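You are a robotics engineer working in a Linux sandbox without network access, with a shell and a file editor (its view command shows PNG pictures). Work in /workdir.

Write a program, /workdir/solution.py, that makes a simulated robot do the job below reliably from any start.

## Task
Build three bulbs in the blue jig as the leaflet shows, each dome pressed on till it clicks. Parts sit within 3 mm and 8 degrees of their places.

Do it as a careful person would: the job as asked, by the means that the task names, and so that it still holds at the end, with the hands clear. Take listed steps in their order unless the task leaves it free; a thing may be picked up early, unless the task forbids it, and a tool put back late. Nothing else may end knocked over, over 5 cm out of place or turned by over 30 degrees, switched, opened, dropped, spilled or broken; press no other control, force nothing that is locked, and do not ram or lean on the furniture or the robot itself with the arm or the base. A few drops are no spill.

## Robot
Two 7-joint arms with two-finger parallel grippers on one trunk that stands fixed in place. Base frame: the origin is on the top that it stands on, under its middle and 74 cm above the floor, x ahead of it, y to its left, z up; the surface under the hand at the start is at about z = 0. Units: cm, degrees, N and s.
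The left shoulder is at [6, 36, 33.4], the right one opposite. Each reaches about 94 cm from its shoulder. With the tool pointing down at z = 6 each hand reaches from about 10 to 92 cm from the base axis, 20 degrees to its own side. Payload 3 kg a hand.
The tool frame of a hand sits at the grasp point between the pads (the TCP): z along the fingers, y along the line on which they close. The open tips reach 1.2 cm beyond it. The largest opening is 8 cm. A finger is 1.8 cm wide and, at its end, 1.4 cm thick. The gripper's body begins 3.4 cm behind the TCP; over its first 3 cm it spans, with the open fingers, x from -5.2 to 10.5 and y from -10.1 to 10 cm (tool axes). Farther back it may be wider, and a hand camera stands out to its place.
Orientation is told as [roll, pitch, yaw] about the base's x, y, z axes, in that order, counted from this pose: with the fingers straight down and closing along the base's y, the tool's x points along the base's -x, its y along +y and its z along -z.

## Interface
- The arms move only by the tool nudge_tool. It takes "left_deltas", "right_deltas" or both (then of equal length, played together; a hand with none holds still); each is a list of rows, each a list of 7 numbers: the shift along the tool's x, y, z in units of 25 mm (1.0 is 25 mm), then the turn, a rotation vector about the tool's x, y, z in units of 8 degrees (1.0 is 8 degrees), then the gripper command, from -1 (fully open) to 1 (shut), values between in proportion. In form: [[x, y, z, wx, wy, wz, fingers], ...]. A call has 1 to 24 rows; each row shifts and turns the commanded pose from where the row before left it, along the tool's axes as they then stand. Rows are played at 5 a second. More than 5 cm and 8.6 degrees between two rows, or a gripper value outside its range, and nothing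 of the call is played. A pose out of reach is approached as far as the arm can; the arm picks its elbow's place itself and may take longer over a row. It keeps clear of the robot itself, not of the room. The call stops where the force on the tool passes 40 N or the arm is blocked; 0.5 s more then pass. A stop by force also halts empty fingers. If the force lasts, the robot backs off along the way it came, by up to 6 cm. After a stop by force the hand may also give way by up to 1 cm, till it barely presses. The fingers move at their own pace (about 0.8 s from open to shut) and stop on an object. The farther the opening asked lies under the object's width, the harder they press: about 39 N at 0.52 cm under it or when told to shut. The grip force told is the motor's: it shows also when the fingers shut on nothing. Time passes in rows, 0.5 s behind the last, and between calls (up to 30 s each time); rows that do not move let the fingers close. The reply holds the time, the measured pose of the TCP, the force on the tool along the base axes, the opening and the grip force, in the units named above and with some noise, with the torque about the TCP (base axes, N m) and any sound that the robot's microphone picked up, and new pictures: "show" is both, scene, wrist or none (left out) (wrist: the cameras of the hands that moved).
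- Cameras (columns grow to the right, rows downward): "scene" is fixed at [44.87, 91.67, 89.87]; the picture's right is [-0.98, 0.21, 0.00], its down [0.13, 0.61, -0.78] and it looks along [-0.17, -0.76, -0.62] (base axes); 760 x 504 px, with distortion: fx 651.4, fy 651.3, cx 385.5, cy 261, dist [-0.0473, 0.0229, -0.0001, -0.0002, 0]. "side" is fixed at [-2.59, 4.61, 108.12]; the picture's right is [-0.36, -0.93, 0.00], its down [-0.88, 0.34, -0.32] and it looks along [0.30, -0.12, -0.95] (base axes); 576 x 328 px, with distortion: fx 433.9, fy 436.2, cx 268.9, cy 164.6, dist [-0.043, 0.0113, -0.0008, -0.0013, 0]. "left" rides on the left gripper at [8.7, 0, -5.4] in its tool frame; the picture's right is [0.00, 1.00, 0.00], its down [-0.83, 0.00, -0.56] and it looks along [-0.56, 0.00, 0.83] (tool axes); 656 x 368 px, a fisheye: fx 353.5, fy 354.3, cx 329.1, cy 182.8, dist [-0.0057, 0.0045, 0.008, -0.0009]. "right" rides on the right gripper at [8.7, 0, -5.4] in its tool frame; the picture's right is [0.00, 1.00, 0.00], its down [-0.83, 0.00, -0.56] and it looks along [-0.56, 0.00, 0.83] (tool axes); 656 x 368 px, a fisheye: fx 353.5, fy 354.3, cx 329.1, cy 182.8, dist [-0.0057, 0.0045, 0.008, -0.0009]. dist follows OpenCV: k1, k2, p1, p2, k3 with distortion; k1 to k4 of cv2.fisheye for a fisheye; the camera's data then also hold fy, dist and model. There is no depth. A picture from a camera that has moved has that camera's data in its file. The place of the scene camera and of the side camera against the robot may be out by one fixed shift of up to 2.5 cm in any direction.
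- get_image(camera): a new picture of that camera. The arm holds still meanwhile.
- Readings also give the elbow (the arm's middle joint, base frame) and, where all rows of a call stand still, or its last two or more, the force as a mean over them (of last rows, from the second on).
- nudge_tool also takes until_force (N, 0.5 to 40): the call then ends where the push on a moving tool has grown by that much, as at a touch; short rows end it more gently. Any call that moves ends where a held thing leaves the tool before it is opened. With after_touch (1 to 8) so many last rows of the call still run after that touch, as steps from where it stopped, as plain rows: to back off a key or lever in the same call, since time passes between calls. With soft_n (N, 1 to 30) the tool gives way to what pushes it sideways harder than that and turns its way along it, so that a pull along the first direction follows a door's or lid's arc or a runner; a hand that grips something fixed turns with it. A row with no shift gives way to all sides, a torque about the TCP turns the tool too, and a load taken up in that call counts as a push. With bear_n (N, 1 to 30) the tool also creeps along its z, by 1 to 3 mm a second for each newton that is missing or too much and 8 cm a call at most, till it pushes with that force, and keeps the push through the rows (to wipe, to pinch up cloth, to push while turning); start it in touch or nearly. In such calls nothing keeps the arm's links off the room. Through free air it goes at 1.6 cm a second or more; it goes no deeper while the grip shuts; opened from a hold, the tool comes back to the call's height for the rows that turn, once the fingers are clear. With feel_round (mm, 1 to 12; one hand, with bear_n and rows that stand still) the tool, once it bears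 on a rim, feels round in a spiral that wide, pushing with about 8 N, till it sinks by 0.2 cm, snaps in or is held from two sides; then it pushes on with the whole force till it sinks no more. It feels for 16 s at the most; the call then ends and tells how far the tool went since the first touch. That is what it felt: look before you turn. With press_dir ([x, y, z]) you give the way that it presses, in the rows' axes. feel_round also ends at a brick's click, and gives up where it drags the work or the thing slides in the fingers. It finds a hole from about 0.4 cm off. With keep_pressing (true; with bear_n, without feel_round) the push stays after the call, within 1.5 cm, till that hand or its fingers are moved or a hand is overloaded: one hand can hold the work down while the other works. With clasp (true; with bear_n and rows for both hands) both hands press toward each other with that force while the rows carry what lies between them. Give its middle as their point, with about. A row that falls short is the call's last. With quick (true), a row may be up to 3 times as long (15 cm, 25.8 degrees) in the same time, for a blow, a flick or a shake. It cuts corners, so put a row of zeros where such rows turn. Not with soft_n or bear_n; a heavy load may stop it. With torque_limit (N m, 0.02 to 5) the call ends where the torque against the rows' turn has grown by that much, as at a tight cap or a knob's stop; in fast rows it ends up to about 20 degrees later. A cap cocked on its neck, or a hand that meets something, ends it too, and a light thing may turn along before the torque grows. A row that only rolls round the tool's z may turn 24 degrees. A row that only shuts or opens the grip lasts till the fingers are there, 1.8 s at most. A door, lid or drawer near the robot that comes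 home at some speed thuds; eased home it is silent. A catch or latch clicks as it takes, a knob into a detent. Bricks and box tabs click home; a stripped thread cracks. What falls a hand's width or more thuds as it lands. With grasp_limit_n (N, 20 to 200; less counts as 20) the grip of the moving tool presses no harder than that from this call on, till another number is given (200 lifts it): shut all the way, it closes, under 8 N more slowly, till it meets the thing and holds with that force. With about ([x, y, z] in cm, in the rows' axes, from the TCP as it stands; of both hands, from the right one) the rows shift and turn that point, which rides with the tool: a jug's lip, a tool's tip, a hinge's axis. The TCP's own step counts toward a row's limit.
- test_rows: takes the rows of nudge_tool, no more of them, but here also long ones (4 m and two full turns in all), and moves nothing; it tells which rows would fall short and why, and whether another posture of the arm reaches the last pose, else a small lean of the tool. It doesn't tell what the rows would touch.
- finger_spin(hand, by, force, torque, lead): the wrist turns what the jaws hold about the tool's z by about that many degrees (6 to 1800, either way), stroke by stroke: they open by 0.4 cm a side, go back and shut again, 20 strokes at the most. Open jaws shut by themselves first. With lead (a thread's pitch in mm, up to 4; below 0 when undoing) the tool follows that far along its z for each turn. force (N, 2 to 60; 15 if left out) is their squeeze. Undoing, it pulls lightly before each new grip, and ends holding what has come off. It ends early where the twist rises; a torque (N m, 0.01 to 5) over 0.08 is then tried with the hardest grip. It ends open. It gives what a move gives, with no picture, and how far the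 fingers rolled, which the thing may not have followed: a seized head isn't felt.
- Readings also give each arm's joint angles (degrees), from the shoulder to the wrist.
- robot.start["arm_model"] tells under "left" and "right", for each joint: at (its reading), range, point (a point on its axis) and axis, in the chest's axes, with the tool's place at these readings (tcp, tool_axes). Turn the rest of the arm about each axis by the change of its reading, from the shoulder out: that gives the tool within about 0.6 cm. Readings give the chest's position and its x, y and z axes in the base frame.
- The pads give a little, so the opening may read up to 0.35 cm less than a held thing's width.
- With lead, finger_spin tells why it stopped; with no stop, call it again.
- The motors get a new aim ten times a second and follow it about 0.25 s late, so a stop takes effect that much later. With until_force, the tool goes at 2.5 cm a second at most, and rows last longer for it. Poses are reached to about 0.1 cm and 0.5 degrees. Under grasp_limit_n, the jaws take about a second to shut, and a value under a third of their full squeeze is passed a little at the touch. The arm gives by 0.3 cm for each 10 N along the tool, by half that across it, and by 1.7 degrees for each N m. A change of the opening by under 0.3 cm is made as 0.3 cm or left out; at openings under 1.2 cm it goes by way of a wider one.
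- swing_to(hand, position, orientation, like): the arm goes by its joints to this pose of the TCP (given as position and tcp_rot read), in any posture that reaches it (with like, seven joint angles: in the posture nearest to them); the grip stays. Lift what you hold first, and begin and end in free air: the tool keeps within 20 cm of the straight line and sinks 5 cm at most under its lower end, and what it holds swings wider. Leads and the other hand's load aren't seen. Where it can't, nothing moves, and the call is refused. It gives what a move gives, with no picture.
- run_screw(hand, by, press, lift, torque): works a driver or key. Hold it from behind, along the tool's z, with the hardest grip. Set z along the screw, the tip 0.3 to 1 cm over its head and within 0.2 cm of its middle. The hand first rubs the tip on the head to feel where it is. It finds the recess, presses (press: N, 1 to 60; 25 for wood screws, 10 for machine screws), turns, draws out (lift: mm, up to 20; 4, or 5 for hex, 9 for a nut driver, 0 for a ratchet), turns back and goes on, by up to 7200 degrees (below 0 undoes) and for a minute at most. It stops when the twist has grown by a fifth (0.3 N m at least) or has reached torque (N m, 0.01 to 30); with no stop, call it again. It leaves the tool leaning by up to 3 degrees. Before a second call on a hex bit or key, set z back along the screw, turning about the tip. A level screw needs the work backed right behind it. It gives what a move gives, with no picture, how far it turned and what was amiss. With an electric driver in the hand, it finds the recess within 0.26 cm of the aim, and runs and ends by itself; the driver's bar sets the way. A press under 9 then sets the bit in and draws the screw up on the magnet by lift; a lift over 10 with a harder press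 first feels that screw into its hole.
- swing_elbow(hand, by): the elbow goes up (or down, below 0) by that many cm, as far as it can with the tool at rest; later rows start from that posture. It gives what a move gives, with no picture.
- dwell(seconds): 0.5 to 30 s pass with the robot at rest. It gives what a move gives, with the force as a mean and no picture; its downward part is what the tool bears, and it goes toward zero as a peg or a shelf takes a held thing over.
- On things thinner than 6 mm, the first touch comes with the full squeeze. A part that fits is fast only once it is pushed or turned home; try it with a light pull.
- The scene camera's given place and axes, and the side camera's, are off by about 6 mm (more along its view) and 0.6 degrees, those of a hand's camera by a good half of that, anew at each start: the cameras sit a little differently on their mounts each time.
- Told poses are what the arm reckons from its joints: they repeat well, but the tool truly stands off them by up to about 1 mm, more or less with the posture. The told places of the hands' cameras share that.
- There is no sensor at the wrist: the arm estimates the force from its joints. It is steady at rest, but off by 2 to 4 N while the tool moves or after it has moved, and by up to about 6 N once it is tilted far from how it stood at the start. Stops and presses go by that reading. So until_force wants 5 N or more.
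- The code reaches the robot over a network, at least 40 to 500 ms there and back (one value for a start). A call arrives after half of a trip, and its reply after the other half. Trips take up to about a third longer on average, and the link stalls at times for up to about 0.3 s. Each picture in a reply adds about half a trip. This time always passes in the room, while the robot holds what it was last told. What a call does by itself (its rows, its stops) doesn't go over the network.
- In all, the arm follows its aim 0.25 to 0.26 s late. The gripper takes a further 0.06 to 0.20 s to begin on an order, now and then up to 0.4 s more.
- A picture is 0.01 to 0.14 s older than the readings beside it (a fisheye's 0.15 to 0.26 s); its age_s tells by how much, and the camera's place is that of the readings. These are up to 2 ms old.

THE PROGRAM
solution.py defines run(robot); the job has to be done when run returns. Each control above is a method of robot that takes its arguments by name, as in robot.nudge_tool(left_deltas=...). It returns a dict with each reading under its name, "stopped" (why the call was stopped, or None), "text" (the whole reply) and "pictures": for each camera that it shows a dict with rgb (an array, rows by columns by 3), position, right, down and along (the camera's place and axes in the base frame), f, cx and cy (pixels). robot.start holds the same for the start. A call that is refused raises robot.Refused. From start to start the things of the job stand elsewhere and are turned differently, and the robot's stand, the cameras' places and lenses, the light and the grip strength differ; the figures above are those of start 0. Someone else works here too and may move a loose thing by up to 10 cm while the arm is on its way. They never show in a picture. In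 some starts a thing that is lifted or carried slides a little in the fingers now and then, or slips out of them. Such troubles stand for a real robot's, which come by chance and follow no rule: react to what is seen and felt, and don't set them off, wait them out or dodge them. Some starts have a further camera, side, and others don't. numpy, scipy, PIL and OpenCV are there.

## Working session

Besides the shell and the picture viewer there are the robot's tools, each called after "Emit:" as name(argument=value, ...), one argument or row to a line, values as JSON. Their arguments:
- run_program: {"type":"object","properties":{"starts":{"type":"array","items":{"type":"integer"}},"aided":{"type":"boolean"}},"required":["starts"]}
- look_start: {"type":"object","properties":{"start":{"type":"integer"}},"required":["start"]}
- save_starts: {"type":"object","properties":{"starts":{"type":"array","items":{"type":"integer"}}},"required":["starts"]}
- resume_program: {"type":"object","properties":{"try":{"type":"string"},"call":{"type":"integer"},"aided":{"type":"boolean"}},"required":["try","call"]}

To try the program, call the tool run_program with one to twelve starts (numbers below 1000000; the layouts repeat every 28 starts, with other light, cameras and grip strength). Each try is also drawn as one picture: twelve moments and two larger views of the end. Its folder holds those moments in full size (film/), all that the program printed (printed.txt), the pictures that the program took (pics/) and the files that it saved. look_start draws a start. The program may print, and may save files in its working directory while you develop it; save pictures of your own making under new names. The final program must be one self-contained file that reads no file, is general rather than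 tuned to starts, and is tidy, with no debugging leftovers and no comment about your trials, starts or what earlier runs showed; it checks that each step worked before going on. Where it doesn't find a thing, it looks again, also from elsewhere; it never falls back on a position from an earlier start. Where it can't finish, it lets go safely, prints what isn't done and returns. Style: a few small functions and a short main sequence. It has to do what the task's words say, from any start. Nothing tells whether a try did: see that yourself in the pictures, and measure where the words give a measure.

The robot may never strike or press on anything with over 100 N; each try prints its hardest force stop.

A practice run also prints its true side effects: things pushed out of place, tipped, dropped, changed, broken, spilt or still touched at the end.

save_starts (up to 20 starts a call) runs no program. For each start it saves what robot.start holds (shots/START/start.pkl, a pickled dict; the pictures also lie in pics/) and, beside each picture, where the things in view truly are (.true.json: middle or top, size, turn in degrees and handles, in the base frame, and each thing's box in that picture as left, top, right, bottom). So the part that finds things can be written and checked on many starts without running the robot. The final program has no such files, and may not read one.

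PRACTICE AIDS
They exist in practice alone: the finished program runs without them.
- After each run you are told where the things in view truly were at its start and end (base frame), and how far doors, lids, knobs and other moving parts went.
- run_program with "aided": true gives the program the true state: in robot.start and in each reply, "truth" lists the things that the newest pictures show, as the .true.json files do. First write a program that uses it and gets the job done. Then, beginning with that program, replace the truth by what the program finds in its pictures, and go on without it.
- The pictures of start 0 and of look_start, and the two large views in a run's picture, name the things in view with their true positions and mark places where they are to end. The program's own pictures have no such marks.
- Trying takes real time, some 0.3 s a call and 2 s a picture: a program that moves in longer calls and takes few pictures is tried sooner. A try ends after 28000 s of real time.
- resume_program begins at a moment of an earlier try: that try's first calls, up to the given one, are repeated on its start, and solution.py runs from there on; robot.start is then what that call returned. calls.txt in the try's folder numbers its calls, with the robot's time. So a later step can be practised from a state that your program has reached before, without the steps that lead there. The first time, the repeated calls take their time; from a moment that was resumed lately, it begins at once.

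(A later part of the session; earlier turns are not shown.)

```bash
cd /workdir && wc -l src/*.py && cat mk.sh && cat src/00* src/10* src/20* src/30* src/35* 2>/dev/null
```

```text
   90 src/10_geom.py
   97 src/20_cam.py
   91 src/30_kin.py
   87 src/35_solids.py
  249 src/40_arm.py
  111 src/50_edges.py
  129 src/55_shapes.py
  242 src/60_find.py
  132 src/65_bench.py
  205 src/70_plan.py
  120 src/75_look.py
   71 src/78_close.py
  161 src/80_act.py
   72 src/90_main.py
 1857 total
#!/bin/bash
cd /workdir; cat src/*.py "$@" > solution.py; python3 -c "import ast;ast.parse(open('solution.py').read())"
from copy import copy
from itertools import islice

import cv2
import numpy as np
from scipy import ndimage
from scipy.optimize import least_squares
from scipy.sparse.csgraph import dijkstra
from scipy.spatial.transform import Rotation

# ---------------------------------------------------------------- geometry (cm, degrees)

X, Y, Z = np.eye(3)
DOWN = np.diag([-1.0, 1.0, -1.0])


def unit(v):
    return v / np.maximum(np.linalg.norm(v, axis=-1, keepdims=True), 1e-12)


def turn(axis, angle):
    """Rotation matrix (or a stack of them) about a unit axis."""
    return Rotation.from_rotvec(np.multiply.outer(np.radians(angle), axis)).as_matrix()


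def pose(position=(0, 0, 0), rotation=None):
    T = np.eye(4)
    T[:3, 3] = position
    if rotation is not None:
        T[:3, :3] = rotation
    return T


def apply(T, points):
    return np.asarray(points) @ T[:3, :3].T + T[:3, 3]


def inv(T):
    return pose(-T[:3, :3].T @ T[:3, 3], T[:3, :3].T)


def shifted(T, by):
    return pose(by) @ T


def twist(v):
    """The pose given by a shift and a rotation vector in degrees."""
    return pose(v[:3], Rotation.from_rotvec(v[3:], degrees=True).as_matrix())


def rotvec(R):
    return Rotation.from_matrix(R).as_rotvec(degrees=True)


def gap(A, B):
    """Distance and angle between two poses."""
    return np.linalg.norm(A[:3, 3] - B[:3, 3]), np.linalg.norm(rotvec(A[:3, :3].T @ B[:3, :3]))


def between(A, B, share):
    spin = Rotation.from_rotvec(share * rotvec(A[:3, :3].T @ B[:3, :3]), degrees=True)
    return pose(A[:3, 3] + share * (B[:3, 3] - A[:3, 3]), A[:3, :3] @ spin.as_matrix())


def pointing(yaw, lean=0.0):
    """The tool's axes, fingers down and camera behind as seen along yaw, the tips leaning toward the camera."""
    return turn(Z, yaw) @ DOWN @ turn(Y, lean)


def yaw_of(v):
    return np.degrees(np.arctan2(v[1], v[0]))


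def tilt_of(T):
    return np.degrees(np.arccos(np.clip(T[2, 2], -1, 1)))


def wrap(angle, period=360):
    return (angle + period / 2) % period - period / 2


def circle(radius, z, n=48):
    a = np.arange(n) * 2 * np.pi / n
    return np.stack([radius * np.cos(a), radius * np.sin(a), np.full(n, z)], 1)


def grid(*axes):
    return np.stack(np.meshgrid(*axes, indexing='ij'), -1).reshape(-1, len(axes)).astype(float)


# ---------------------------------------------------------------- cameras

class View:
    """A picture with its camera. T is the camera's pose: x right, y down, z along."""

    def __init__(self, picture):
        rgb = np.asarray(picture['rgb'], np.float32) + 1
        some = rgb[::4, ::4].reshape(-1, 3)
        colourful = np.ptp(some, axis=1) / some.mean(1)
        greys = some[colourful < max(0.35, np.percentile(colourful, 20))]
        cast = np.median(greys / greys.mean(1, keepdims=True), 0)
        self.rgb = rgb / cast * (80 / np.percentile(greys.mean(1), 45))     # the top comes out a grey of about 80
        self.grey = self.rgb.mean(2)
        smooth = cv2.GaussianBlur(self.rgb, (0, 0), 0.8)
        r, g, b = np.moveaxis(smooth / (smooth.sum(2, keepdims=True) + 40), 2, 0)
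        self.blue, self.green = b - 0.7 * r - 0.3 * g, g - np.maximum(r, b)
        self.yellow, self.red = np.minimum(r, g) - b, r - np.maximum(g, b)
        self.hidden = np.zeros(self.grey.shape, np.uint8)
        self.f = np.array([picture['f'], picture.get('fy', picture['f'])], float)
        self.c = np.array([picture['cx'], picture['cy']], float)
        self.k = np.array(picture.get('dist', np.zeros(5)), float)
        self.fisheye = picture.get('model') == 'fisheye'
        axes = np.array([picture['right'], picture['down'], picture['along']], float).T
        self.told = pose(picture['position'], Rotation.from_matrix(axes).as_matrix())
        self.T = self.told

    @property
    def eye(self):
        return self.T[:3, 3]

    def bend(self, theta):
        """Distance from the picture's centre, in focal lengths, of a ray at this angle."""
        k = self.k
        if self.fisheye:
            t = theta ** 2
            return theta * (1 + t * (k[0] + t * (k[1] + t * (k[2] + t * k[3]))))
        r = np.tan(np.minimum(theta, 1.1))
        return r * (1 + r ** 2 * (k[0] + r ** 2 * k[1]))

    def project(self, points):
        p = (np.asarray(points) - self.T[:3, 3]) @ self.T[:3, :3]
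        r = np.maximum(np.hypot(p[..., 0], p[..., 1]), 1e-9)
        theta = np.minimum(np.arctan2(r, p[..., 2]), 1.6)
        return p[..., :2] * (self.bend(theta) / r)[..., None] * self.f + self.c

    def rays(self, pixels):
        d = (np.asarray(pixels, float) - self.c) / self.f
        r = np.maximum(np.linalg.norm(d, axis=-1), 1e-9)
        angles = np.linspace(0, 1.4 if self.fisheye else 1.1, 600)
        theta = np.interp(r, self.bend(angles), angles)
        local = np.concatenate([d * (np.sin(theta) / r)[..., None], np.cos(theta)[..., None]], -1)
        return local @ self.T[:3, :3].T

    def on_level(self, pixels, z):
        """Where the rays through these pixels meet the level plane at height z."""
        d = self.rays(pixels)
        return self.T[:3, 3] + d * ((z - self.T[2, 3]) / np.minimum(d[..., 2], -1e-3))[..., None]

    def hide(self, points):
        """Marks the part of the picture that a thing with these corners covers."""
        pixels = np.clip(self.project(points), -500, 1500).round().astype(np.int32)
        cv2.fillConvexPoly(self.hidden, cv2.convexHull(pixels), 1)

    def hide_balls(self, balls):
        offsets = balls[:, :3] - self.eye
        for ball, offset in zip(balls, offsets):
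            if offset @ self.T[:3, 2] > ball[3]:
                across = unit(np.cross(offset, self.T[:3, 0]))
                self.hide(ball[:3] + circle(ball[3], 0, 12) @ [across, np.cross(unit(offset), across), Z])

    def scale(self, point):
        """Pixels for each cm at the point."""
        return self.f[0] / np.linalg.norm(point - self.eye)

    def patch(self, image, point, size, fineness):
        """A square of the picture round the point, size cm wide, and what takes points to its pixels."""
        zoom, middle, n = fineness / self.scale(point), self.project(point), int(size * fineness)
        if zoom < 0.8:
            image = cv2.GaussianBlur(image, (0, 0), 0.4 / zoom)
        pixels = middle + (grid(range(n), range(n))[:, ::-1].reshape(n, n, 2) - n // 2) / zoom
        return sample(image, pixels), pixels, lambda points: (self.project(points) - middle) * zoom + n // 2

    def shows(self, pixels):
        x, y = np.moveaxis(np.round(pixels).astype(int), -1, 0)
        rows, columns = self.hidden.shape
        inside = (x > 1) & (x < columns - 2) & (y > 1) & (y < rows - 2)
        return inside & (self.hidden[y * inside, x * inside] == 0)


def sample(image, pixels):
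    """The picture's values at (sub)pixels of any shape."""
    flat = np.asarray(pixels, np.float32).reshape(-1, 2)
    rows = np.resize(flat, (-(-len(flat) // 1024), 1024, 2))
    out = cv2.remap(image, rows, None, cv2.INTER_LINEAR, borderMode=cv2.BORDER_REPLICATE)
    return out.reshape((-1,) + image.shape[2:])[:len(flat)].reshape(pixels.shape[:-1] + image.shape[2:])


# ---------------------------------------------------------------- arm kinematics

class Chain:
    """An arm's kinematics, from robot.start['arm_model']. Joint angles are as read."""

    def __init__(self, model, chest):
        points, axes = np.array(model['point']) + chest, unit(np.array(model['axis']))
        tcp = np.array(model['tcp']) + chest
        for j in range(6, -1, -1):      # stretch the arm straight up, where all readings are 0
            R = turn(axes[j], -model['at'][j])
            points[j + 1:] = (points[j + 1:] - points[j]) @ R.T + points[j]
            axes[j + 1:] = axes[j + 1:] @ R.T
            tcp = R @ (tcp - points[j]) + points[j]
        self.points, self.axes, self.tcp = points, np.round(axes), tcp
        self.shoulder = points[0]
        self.signs = self.axes.sum(1)
        self.low, self.high = np.array(model['range']).T

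    def frames(self, q):
        """For postures q (n, 7): how each link has moved from the stretched arm (n, 7, 4, 4)."""
        q = np.atleast_2d(q)
        out = np.zeros((len(q), 7, 4, 4))
        T = np.eye(4)
        for j in range(7):
            step = np.tile(np.eye(4), (len(q), 1, 1))
            step[:, :3, :3] = turn(self.axes[j], q[:, j])
            step[:, :3, 3] = self.points[j] - step[:, :3, :3] @ self.points[j]
            T = out[:, j] = T @ step
        return out

    def tool(self, q):
        return self.frames(q)[:, 6] @ pose(self.tcp)

    def balls(self, q):
        """The balls round the links (n, m, 4)."""
        F = self.frames(q)[:, LINK_BALLS[:, 0].astype(int)]
        centres = np.einsum('nmij,mj->nmi', F[..., :3, :3], LINK_BALLS[:, 1:4] + self.shoulder) + F[..., :3, 3]
        return np.concatenate([centres, np.broadcast_to(LINK_BALLS[:, 4:], centres.shape[:2] + (1,))], -1)

    def slack(self, q):
        """How far each posture keeps from the nearest end of a joint's range."""
        return np.minimum(q - self.low, self.high - q).min(-1)

    def postures(self, T, step=4.0):
        """The postures that reach T, in closed form for each of many angles of the last joint."""
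        upper, fore = self.points[3] - self.points[0], self.points[4] - self.points[3]
        q7 = np.tile(np.arange(self.low[6], self.high[6], step), 2)
        R6 = T[:3, :3] @ turn(Z, -q7 * self.signs[6])
        reach = T[:3, 3] - R6 @ (self.tcp - self.points[4]) - self.shoulder
        with np.errstate(invalid='ignore', divide='ignore'):
            bend = np.arccos(((reach ** 2).sum(1) - upper @ upper - fore @ fore)
                             / (2 * np.linalg.norm(upper) * np.linalg.norm(fore)))
            q4 = np.degrees(bend + np.arctan2(upper[0], upper[2]) - np.arctan2(fore[0], fore[2]))
            in4 = turn(Y, -np.nan_to_num(q4)) @ upper + fore
            in6 = np.einsum('nji,nj->ni', R6, reach)
            spread = np.arccos(in4[:, 2] / np.hypot(in6[:, 0], in6[:, 2]))
        q6 = np.degrees(np.repeat([1, -1], len(q7) // 2) * spread - np.arctan2(in6[:, 0], in6[:, 2]))
        ok = np.isfinite(q4 + q6)
        if not ok.any():
            return np.zeros((0, 7))
        q4, q6, q7, in4, in6, R6 = (a[ok] for a in (q4, q6, q7, in4, in6, R6))
        q5 = yaw_of(in4.T) - yaw_of(np.einsum('nij,nj->in', turn(Y, q6), in6))
        R3 = R6 @ turn(Y, -q6) @ turn(Z, -q5) @ turn(Y, -q4)
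        q1, q3 = yaw_of(R3[:, :, 2].T), yaw_of([-R3[:, 2, 0], R3[:, 2, 1]])
        q2 = np.degrees(np.arccos(np.clip(R3[:, 2, 2], -1, 1)))
        q = np.vstack([np.stack([q1, q2, q3, q4, q5, q6, q7 * self.signs[6]], 1),
                       np.stack([q1 + 180, -q2, q3 + 180, q4, q5, q6, q7 * self.signs[6]], 1)]) * self.signs
        middle = (self.low + self.high) / 2
        q = wrap(q - middle) + middle
        return q[self.slack(q) > 0]

    def follow(self, q, T, lever=25.0, slack=1.0):
        """The postures near q (n, 7) that come nearest to T, and whether each of them gets there."""
        q = np.array(q, float, ndmin=2)
        for _ in range(15):
            F = self.frames(q)
            tcp = F[:, 6, :3, :3] @ self.tcp + F[:, 6, :3, 3]
            spin = Rotation.from_matrix(T[..., :3, :3] @ F[:, 6, :3, :3].transpose(0, 2, 1)).as_rotvec()
            error = np.hstack([T[..., :3, 3] - tcp, lever * spin])
            size = np.linalg.norm(error, axis=1)
            if size.max() < 0.02:
                break
            axes = np.einsum('njab,jb->nja', F[..., :3, :3], self.axes)
            points = np.einsum('njab,jb->nja', F[..., :3, :3], self.points) + F[..., :3, 3]
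            J = np.concatenate([np.cross(axes, tcp[:, None] - points), lever * axes], 2)
            error *= np.minimum(1, 5 / np.maximum(size, 1e-9))[:, None]
            pull = np.linalg.solve(J.transpose(0, 2, 1) @ J + 0.5 * np.eye(6), error[..., None])
            q = np.clip(q + np.degrees(J @ pull)[..., 0], self.low + slack, self.high - slack)
        return q, size < 0.1


# ---------------------------------------------------------------- solids and clearance

def box(T, x, y, z):
    """A box in the frame T, from its spans along the axes."""
    spans = np.array([x, y, z], float)
    return inv(T @ pose(spans.mean(1))), (spans[:, 1] - spans[:, 0]) / 2


def drum(T, radius, z):
    """A cylinder round the z axis of the frame T."""
    return inv(T @ pose([0, 0, np.mean(z)])), np.array([radius, (z[1] - z[0]) / 2])


def clearance(balls, solids, cap=8.0):
    """How far each set of balls (..., n, 4: centre and radius) keeps from the solids, up to cap."""
    least = np.full(balls.shape[:-1], cap)
    centres = balls[..., :3].reshape(-1, 3)
    low, high = centres.min(0), centres.max(0)
    for to_solid, half in solids:
        middle = inv(to_solid)[:3, 3]
        if np.linalg.norm(middle - np.clip(middle, low, high)) > np.linalg.norm(half) + cap + 7:
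            continue
        p = np.abs(apply(to_solid, balls[..., :3]))
        if len(half) == 2:
            p = np.stack([np.hypot(p[..., 0], p[..., 1]), p[..., 2]], -1)
        p -= half
        depth = np.linalg.norm(np.maximum(p, 0), axis=-1) + np.minimum(p.max(-1), 0)
        least = np.minimum(least, depth - balls[..., 3])
    return least.min(-1)


def balls_of(points, radius):
    return np.hstack([points, np.full((len(points), 1), radius)])


def carried(T, balls):
    """Balls moved by a pose or by each of a stack of poses."""
    centres = np.einsum('...ij,nj->...ni', T[..., :3, :3], balls[:, :3]) + T[..., None, :3, 3]
    return np.concatenate([centres, np.broadcast_to(balls[:, 3:], centres.shape[:-1] + (1,))], -1)


PALM = np.vstack([
    balls_of(grid([-1.3, 1.3], np.linspace(-9.5, 9.5, 11), [-4.1]), 0.75),
    balls_of(grid([0], np.linspace(-8.2, 8.2, 7), [-5.8, -8.6]), 2.25),
    balls_of(grid([-4.3], [-0.8, 0.8], [-5.1, -7.0]), 1.05),
    balls_of(grid([9.3], [-0.6, 0.6], [-5.4]), 0.85),
    [[8.9, 0, -6.3, 1.8], [6, 0, -8, 1.5], [0, 0, -10.5, 3.3], [0, 0, -14, 4.6]],
    balls_of(grid([0], [-6.5, 6.5], [-13]), 2.6)])


def finger_balls(opening):
    pad = balls_of(grid([-0.55, 0.55], opening / 2 + np.array([0.35, 1.05]), [0.85, -0.2]), 0.4)
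    root = balls_of(grid([0], [opening / 2 + 1.4], [-1.4, -2.6]), 1.2)
    return np.vstack([pad, root, pad * [1, -1, 1, 1], root * [1, -1, 1, 1]])


def hand_balls(opening):
    return np.vstack([PALM, finger_balls(opening)])


def lowest(balls):
    return (balls[..., 2] - balls[..., 3]).min(-1)


# Balls round the links of the stretched arm: link, place from the shoulder, radius.
LINK_BALLS = np.array([
    [0, 0, 0, -15, 6], [0, 0, 0, -8, 6.3], [0, 0, 0, 0, 6.3], [0, 0, 7, 0, 6], [0, 0, -7, 0, 6],
    [1, 0, 0, 8, 6.5], [1, 0, 0, 15, 6], [2, 0, 0, 21, 6], [2, 3, 0, 27, 6],
    [2, 8.25, 5.5, 31.6, 5.8], [2, 8.25, -5.5, 31.6, 5.8], [3, 4, 0, 37, 6], [3, 0, 0, 42, 5.7],
    [4, 0, 0, 48, 5.5], [4, 0, 0, 55, 6], [4, 0, 5, 62, 4], [4, 0, -5, 62, 4],
    [4, 0, 6, 70, 5.3], [4, 0, -6, 70, 5.3], [4, 0, 0, 70, 5.3],
    [5, -8.8, 0, 68, 4.8], [5, -8.8, 0, 73, 4.8]], float)


def apart(balls, others):
    """The least gap between each set of balls (n, a, 4) and the others (n or 1, b, 4)."""
    offsets = balls[:, :, None, :3] - others[:, None, :, :3]
    return (np.sqrt((offsets ** 2).sum(-1)) - balls[:, :, None, 3] - others[:, None, :, 3]).min((1, 2))


def level(height):
    return box(pose(), (-30, 120), (-200, 200), (-20, height))


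WALL = box(pose(), (74, 120), (-200, 200), (0, 150))
MAST = [drum(pose(), 5.3, (0, 6)), box(pose(), (-12, 7.6), (-3.4, 3.4), (5, 11)),
        box(pose([0, 0, 10], turn(Y, -10)), (-7, 1), (-2.5, 2.5), (0, 110))]
```

```bash
cd /workdir && cat src/40* src/50*
```

```text
# ---------------------------------------------------------------- moving an arm

LOOSE_HEIGHT = 7.4      # no loose part stands higher
TRAVEL_MARGIN = 1.5
PARKED = np.array([-80, -10, 0, 105, 0, 65, 0.0])       # folded away, high and to the arm's own side


class Stuck(Exception):
    """A step can't be done as it was planned."""


def hide_fingers(view, tool, opening):
    for section in ([(-0.25, 1.4), (1.6, 1.4), (-0.25, -1.0), (1.9, -0.5)],
                    [(0, -0.5), (1.8, -0.3), (2.9, -2.0), (2.9, -3.4), (0.6, -3.4)]):
        corners = np.array([(x, opening / 2 + y, z) for y, z in section for x in (-1.15, 1.15)])
        for side in (1, -1):
            view.hide(apply(tool, corners * [1, side, 1]))


class Arm:
    def __init__(self, robot, reading, name):
        self.robot, self.reading, self.name = robot, reading, name
        self.chain = Chain(reading['arm_model'][name], self.told('chest position'))
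        self.base = self.chain.shoulder * [1, 1, 0]
        self.side = np.sign(self.base[1])
        self.keep_out = [drum(pose(self.base * [1, side, 1]), *size)        # the robot keeps its hands out of these
                         for side in (1, -1) for size in ((10.3, (-5, 7)), (9.4, (7, 19)))]
        self.camera = inv(self.tool) @ View(reading['pictures'][name]).told
        self.mount = np.eye(4)              # how the camera really sits against its told place
        self.opening = 8.0
        self.held = None                    # the part between the fingers, its pose in the tool's frame
        self.other = None
        self.sounds = []
        self.failed = []                    # postures that the arm didn't get to

    def told(self, key):
        return np.array(self.reading[key], float)

    @property
    def tool(self):
        angles = self.told(self.name + '_tcp_rot')
        return pose(self.told(self.name + '_position'), Rotation.from_euler('xyz', angles, True).as_matrix() @ DOWN)

    @property
    def joints(self):
        return self.told(self.name + '_joint angles')

    @property
    def width(self):
        return float(self.reading[self.name + '_width'])

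    @property
    def holds(self):
        return self.held is not None and self.width > 0.6 * self.held.kind.width

    def call(self, control, **arguments):
        try:
            reply = getattr(self.robot, control)(**arguments)
        except self.robot.Refused as refusal:
            raise Stuck(f'{control} was refused: {refusal}') from None
        self.reading.update(reply)
        self.sounds += [str(reply['heard'])] if reply.get('heard') else []
        return reply

    def nudge(self, steps, **options):
        grip = float(np.clip(1 - self.opening / 4, -1, 1))
        rows = [[float(v) for v in np.r_[step[:3] / 2.5, step[3:] / 8]] + [grip] for step in steps]
        return self.call('nudge_tool', **{self.name + '_deltas': rows}, **options)

    def move(self, T, stride=3.0, **options):
        """Goes to T in a straight line."""
        start = self.tool
        distance, angle = gap(start, T)
        n = int(np.clip(np.ceil(max(distance / stride, angle / 6)), 1, 24))
        way = [between(start, T, i / n) for i in range(n + 1)]
        steps = [inv(a) @ b for a, b in zip(way, way[1:])]
        return self.nudge([np.r_[step[:3, 3], rotvec(step[:3, :3])] for step in steps], **options)

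    def grip(self, opening, force=20):
        self.opening = opening
        self.nudge([np.zeros(6)], grasp_limit_n=force)

    def settle(self, T):
        """Goes to T and takes up what is left over."""
        for _ in range(3):
            reply = self.move(T)
            distance, angle = gap(self.tool, T)
            if reply['stopped'] or distance < 0.05 and angle < 0.5:
                break
        if reply['stopped'] or distance > 0.3 or angle > 2:
            raise Stuck(f"the {self.name} hand didn't get to its place: {reply['stopped']}")

    def look(self):
        self.call('dwell', seconds=0.5)
        view = View(self.call('get_image', camera=self.name)['pictures'][self.name])
        view.T = view.told @ self.mount
        return view

    def hide_robot(self, view):
        hide_fingers(view, self.tool, self.width)
        view.hide_balls(np.vstack([self.chain.balls(self.joints)[0, :15], self.other.balls(self.other.joints)]))
        for base in (self.base, self.other.base):
            view.hide(base + np.vstack([circle(7, 0), circle(5.5, 14), grid([-14, -2], [-9.5, 9.5], [0, 2])]))
        view.hide(np.vstack([circle(5, 0), circle(5, 5)]))
        view.hide(grid([-12, 7.6], [-3, 3], [8, 11]))

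    @property
    def load(self):
        return carried(self.held.T, self.held.kind.balls) if self.held else np.zeros((0, 4))

    def balls(self, q):
        hand = carried(self.chain.tool(q)[0], PALM[PALM[:, 3] > 1])
        return np.vstack([self.chain.balls(q)[0], hand, balls_of(self.chain.tool(q)[:, :3, 3], 5)])

    def leeway(self, q, hand, solids, other):
        """The room that each posture has to spare against the robot, and with its links against the solids."""
        links = self.chain.balls(q)
        fore = np.concatenate([links[:, LINK_BALLS[:, 0] >= 4], carried(self.chain.tool(q), hand)], 1)
        bulky = fore[:, fore[0, :, 3] > 1]
        return np.min([clearance(links[:, 7:], solids) - 2, clearance(fore, self.keep_out),
                       apart(bulky, links[:, LINK_BALLS[:, 0] <= 1]) - 3,
                       apart(np.concatenate([links[:, 5:13], bulky], 1), self.other.balls(other)[None]) - 4.5], 0)

    def posture(self, poses, hand, solids):
        """The easiest posture at the first of the poses from which the tool can pass through all, and its cost."""
        q = self.chain.postures(poses[-1], 6)
        cost = np.abs(q[:, [2, 4]]).sum(1) / 150 + np.abs(q - self.joints).max(1) / 200
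        for failed in self.failed:
            cost += 6 * (np.abs(q - failed).max(1) < 30)
        order = np.argsort(cost + np.maximum(14 - self.chain.slack(q), 0) / 4)
        for batch in filter(len, (order[:6], order[6:60:2])):
            at, slack, leeway = q[batch], 99.0, 99.0
            for T in poses[::-1]:
                at, there = self.chain.follow(at, T)
                slack = np.minimum(slack, self.chain.slack(at) * there)
                leeway = np.minimum(leeway, self.leeway(at, hand, solids, PARKED))
            total = cost[batch] + np.maximum(14 - slack, 0) / 4 + np.maximum(2 - leeway, 0)
            total[(slack < 2.5) | (leeway < 0)] = np.inf
            if np.isfinite(total.min()):
                return at[total.argmin()], total.min()
        return None, np.inf

    def room(self, q, solids, ends):
        """The room to spare in each posture on the way. Away from the ends it keeps above all loose parts."""
        tools, hand = self.chain.tool(q), hand_balls(self.width)
        balls = carried(tools, np.vstack([hand, self.load]))
        away = np.linalg.norm(tools[:, None, :2, 3] - ends[:, :2], axis=2).min(1) > 7
        return np.minimum(np.minimum(clearance(balls, solids), lowest(balls) - LOOSE_HEIGHT * away) - TRAVEL_MARGIN,
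                          self.leeway(q, hand, solids, self.other.joints) + 0.7)

    def swing_room(self, a, b, solids, ends):
        """The least room on a swing from a to b, if the tool keeps near enough to the straight line."""
        q = np.linspace(a, b, int(np.abs(b - a).max() / 1.5) + 3)
        way = self.chain.tool(q)[:, :3, 3]
        chord = np.linspace(way[0], way[-1], 30)
        if (np.linalg.norm(way[:, None] - chord, axis=2).min(1).max() > 16
                or way[:, 2].min() < min(way[0, 2], way[-1, 2]) - 3.5):
            return -np.inf
        return self.room(q, solids, ends).min()

    def waypoints(self, ends, scattered):
        """The two end postures, and others by way of which the arm might get from one to the other."""
        tools = self.chain.tool(ends)
        raised = [self.chain.follow(ends, pose(shift) @ tools, lever, 6)[0] for shift, lever in (
            (4 * Z, 25), (9 * Z, 25), (9 * Z, 2), (17 * Z, 10), (30 * Z, 5), ([10, 0, 10], 10), ([-10, 0, 10], 10),
            ([8, 20 * self.side, 14], 5), ([5, -20 * self.side, 14], 5))]
        hubs = [[q1, -25, 0, 125, 0, 80, q7] for q1 in range(-90, 91, 45) for q7 in (-100, 20)]
        middles = ends.mean(0) + grid([0], [-25, 0], [0], [-25, -50], [0], [0, 30], [0])
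        shares = np.clip(np.linspace(-0.5, 1.5, scattered), 0, 1)[:, None]
        anywhere = ends[0] + shares * (ends[1] - ends[0]) + np.random.default_rng(0).normal(0, 22, (scattered, 7))
        return np.vstack([ends, np.clip(np.vstack([*raised, hubs, middles, anywhere]),
                                        self.chain.low + 2, self.chain.high - 2)])

    def route(self, goal, solids):
        """Postures that lead to the goal by clear swings."""
        for scattered in (0, 100):
            nodes = self.waypoints(np.array([self.joints, goal]), scattered)
            ends = self.chain.tool(nodes[:2])[:, :3, 3]
            room = self.room(nodes, solids, ends)
            nodes = nodes[(room > min(0, *room[:2]) - 0.1)]
            places = self.chain.tool(nodes)[:, :3, 3]
            cost = 1 + np.abs(nodes[:, None] - nodes).max(2) / 90 + np.linalg.norm(places[:, None] - places, axis=2) / 25
            clear = set()
            for _ in range(300):
                before = dijkstra(cost, indices=1, return_predecessors=True)[1]
                path = [0]
                while path[-1] not in (1, -9999):
                    path.append(before[path[-1]])
                if path[-1] != 1:
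                    break
                for i, j in set(zip(path, path[1:])) - clear:
                    least = min(0, room[0] if i == 0 else 0, room[1] if j == 1 else 0) - 0.1
                    if self.swing_room(nodes[i], nodes[j], solids, ends) < least:
                        cost[i, j] = cost[j, i] = 0
                        break
                    clear.add((i, j))
                else:
                    return nodes[path[1:]]
        raise Stuck('there is no clear way')

    def travel(self, q, solids, T=None):
        """Swings to the posture q, which has the tool at T."""
        self.failed.append(q)
        way = self.route(q, solids)
        tools = self.chain.tool(way)
        tools[-1] = tools[-1] if T is None else T
        for posture, tool in zip(way, tools):
            angles = Rotation.from_matrix(tool[:3, :3] @ DOWN).as_euler('xyz', True)
            reply = self.call('swing_to', hand=self.name, position=tool[:3, 3].tolist(),
                              orientation=angles.tolist(), like=posture.tolist())
            if reply['stopped'] or gap(self.tool, tool)[0] > 1:
                if self.held and not self.holds:
                    self.failed.pop()
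                raise Stuck(f"the {self.name} arm was stopped on its way: {reply['stopped']}")
        self.failed.pop()

    @property
    def parked(self):
        return bool(np.abs(self.joints - PARKED).max() < 10)

    def park(self, solids):
        if not self.parked:
            self.travel(PARKED, solids)

    def viewpoint(self, point, distance, solids, dislike):
        """The handiest posture and tool pose from which the camera looks at the point, and their cost."""
        outward = yaw_of(point - self.base)
        level_lean = np.degrees(np.arcsin(-self.camera[0, 2]))
        options = []
        for swivel, tilt, bearing in grid(range(-150, 181, 30), [0, 12, 24, 34], range(0, 360, 60)):
            if tilt or not bearing:
                R = turn(turn(Z, outward + swivel + bearing) @ Y, tilt) @ pointing(outward + swivel, level_lean)
                options.append((dislike(swivel, tilt, R), pose(point - R @ apply(self.camera, distance * Z), R)))
        best, hand = (8.0, None, None), hand_balls(self.width)
        for extra, T in sorted(options, key=lambda option: option[0]):
            if extra > best[0] - 0.7:
                break
            if clearance(carried(T, hand), solids + [level(LOOSE_HEIGHT)]) > TRAVEL_MARGIN + 0.3:
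                q, cost = self.posture([T], hand, solids)
                if cost + extra < best[0] and self.sees(q, T, point):
                    best = cost + extra, q, T
        return best

    def sees(self, q, T, point):
        """Whether no part of the robot stands in the line of sight."""
        sight = balls_of(np.linspace(apply(T, self.camera[:3, 3]), point, 12)[1:], 1.0)[None]
        others = np.vstack([self.chain.balls(q)[0, :13], self.other.balls(PARKED)])
        bases = [drum(pose(arm.base), 6.5, (0, 15)) for arm in (self, self.other)]
        return min(apart(sight, others[None])[0], clearance(sight, bases + MAST)[0]) > 0
# ---------------------------------------------------------------- fitting outlines to pictures
# A shape is a function of the eye's place in the thing's frame. It gives the edges that can be seen
# from there as rows of [point, direction across the edge toward its brighter side].

GLARE = 0.4     # by about so many pixels, bright things may look larger or smaller all round


def edge(points, tangents, brighter, eye):
    across = unit(np.cross(tangents, points - eye))
    return np.stack([points, across * np.sign((across * brighter).sum(1))[:, None]], 1)


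def hoop(radius, z, brighter, eye, n=48, centre=0.0):
    """A level circle, brighter on its outside (1) or its inside (-1)."""
    out = circle(1.0, 0.0, n)
    return edge(centre + radius * out + z * Z, out[:, [1, 0, 2]] * [-1, 1, 0], brighter * out, eye)


def line(a, b, brighter, eye, n):
    a, b = np.array(a, float), np.array(b, float)
    return edge(a + np.outer((np.arange(n) + 0.5) / n, b - a), b - a, brighter, eye)


def lathe_outline(profile, eye, n=48):
    """The outline of a bright, convex, turned thing, given its (r, z) corners from bottom to top."""
    steps = np.diff(profile, axis=0)
    normals = unit(steps[:, ::-1] * [1, -1])
    out = circle(1.0, 0.0, n)
    rest = normals[:, 1] * eye[2] - (normals * profile[:-1]).sum(1)
    facing = np.outer(normals[:, 0], out @ eye) + rest[:, None] > 0
    k, a = np.nonzero(facing[:-1] != facing[1:])
    outward = normals[k] + normals[k + 1]
    edges = [edge(profile[k + 1, :1] * out[a] + profile[k + 1, 1:] * Z, out[a][:, [1, 0, 2]] * [-1, 1, 0],
                  -outward[:, :1] * out[a] - outward[:, 1:] * Z, eye)]
    cosines = -rest / np.where(normals[:, 0] > 0, normals[:, 0] * np.hypot(*eye[:2]) + 1e-9, np.nan)
    for k in np.flatnonzero(np.abs(cosines) < 1):
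        count = max(round(np.linalg.norm(steps[k]) * n / 18), 1)
        along = profile[k] + np.outer((np.arange(count) + 0.5) / count, steps[k])
        for angle in np.arctan2(eye[1], eye[0]) + np.arccos(cosines[k]) * np.array([-1, 1]):
            plane = np.array([[np.cos(angle), np.sin(angle), 0], Z])
            edges.append(np.stack([along @ plane, np.tile(-normals[k] @ plane, (count, 1))], 1))
    return np.concatenate(edges)


def passes(edges, eye, z, centre=0.0):
    """How far from the axis the lines of sight to the edges cross the height z."""
    points = edges[:, 0]
    crossing = points + (eye - points) * ((z - points[:, 2]) / (eye[2] - points[:, 2]))[:, None]
    return np.linalg.norm((crossing - centre)[:, :2], axis=1)


def find_edges(view, image, edges, T, reach):
    """Looks for each edge within reach (pixels) of where the pose T in the camera's frame puts it.

    Gives the normal of the plane of sight through it, whether it is in view and whether it was found."""
    points, across = apply(T, edges[:, 0]), edges[:, 1] @ T[:3, :3].T
    pixel = np.linalg.norm(points, axis=1, keepdims=True) / view.f[0]
    sideways = np.cross(unit(points), across)
    offsets = np.arange(-reach - 1.5, reach + 1.6, 0.5)
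    spots = points[:, None, None] + pixel[:, None, None] * (
        offsets[:, None, None] * across[:, None, None] + np.array([[-1.0], [0], [1]]) * sideways[:, None, None])
    pixels = view.project(apply(view.T, spots))
    slope = 2 * ndimage.gaussian_filter1d(sample(image, pixels).mean(2), 1.2, 1, order=1)
    before, here, after = slope[:, 2:-4], slope[:, 3:-3], slope[:, 4:-2]
    peaks = here * (here >= before) * (here > after) * view.shows(pixels[:, 3:-3, 1])
    rows = np.arange(len(edges))
    best = (peaks * np.exp(-0.5 * (offsets[3:-3] / reach) ** 2)).argmax(1)
    a, b, c = before[rows, best], here[rows, best], after[rows, best]
    shift = offsets[3:-3][best] + np.clip(0.25 * (a - c) / np.minimum(a - 2 * b + c, -1e-6), -0.5, 0.5)
    normals = unit(np.cross(sideways, points + shift[:, None] * pixel * across))
    shown = view.shows(pixels[:, len(offsets) // 2, 1])
    return normals, shown, shown & (peaks[rows, best] > 3)


def fit_edges(sights, places, spread, reaches):
    """Fits parameters x, which are expected within spread of 0, to the pictures.

    sights lists (view, image, shape); places(x) gives the pose of each shape in its camera's frame.
    Returns x, the share of the edges in view that match, and the share of the edges in view."""
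    spread = np.r_[spread, GLARE]
    x = np.zeros(len(spread))
    for reach in reaches:
        seen = []
        for (view, image, shape), T in zip(sights, places(x[:-1])):
            edges = shape(inv(T)[:3, 3])
            normals, shown, found = find_edges(view, image, edges, T, reach)
            seen.append((edges[found, 0], normals[found] * view.f[0], shown))

        def misses(x):
            return x[-1] + np.concatenate([(unit(apply(T, points)) * normals).sum(1)
                                           for (points, normals, _), T in zip(seen, places(x[:-1]))])

        start = misses(x)
        slopes = np.stack([(misses(x + 1e-3 * step) - start) * 1e3 for step in np.diag(spread)], 1)
        left = start
        for tolerance in np.geomspace(reach, max(reach / 5, 0.4), 4):
            weighted = slopes.T / (1 + (left / tolerance) ** 2) / 0.8 ** 2
            step = -np.linalg.solve(weighted @ slopes + np.eye(len(x)), weighted @ start + x / spread)
            left = start + slopes @ step
        x = x + step * spread
    shown = np.concatenate([s for _, _, s in seen])
    return x[:-1], (np.abs(left) < 1).sum() / max(shown.sum(), 1), shown.mean()


def fit_pose(view, shape, T, spread, reaches=(5, 3, 2), image=None, pivot=0.0):
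    """The pose near T at which the shape fits best; spread is along and about the base's axes."""
    centre = pose(apply(T, pivot * Z))
    to_camera, rest = inv(view.T) @ centre, inv(centre) @ T
    x, match, shown = fit_edges([(view, view.grey if image is None else image, shape)],
                                lambda x: [to_camera @ twist(x) @ rest], spread, reaches)
    return centre @ twist(x) @ rest, match, shown
```

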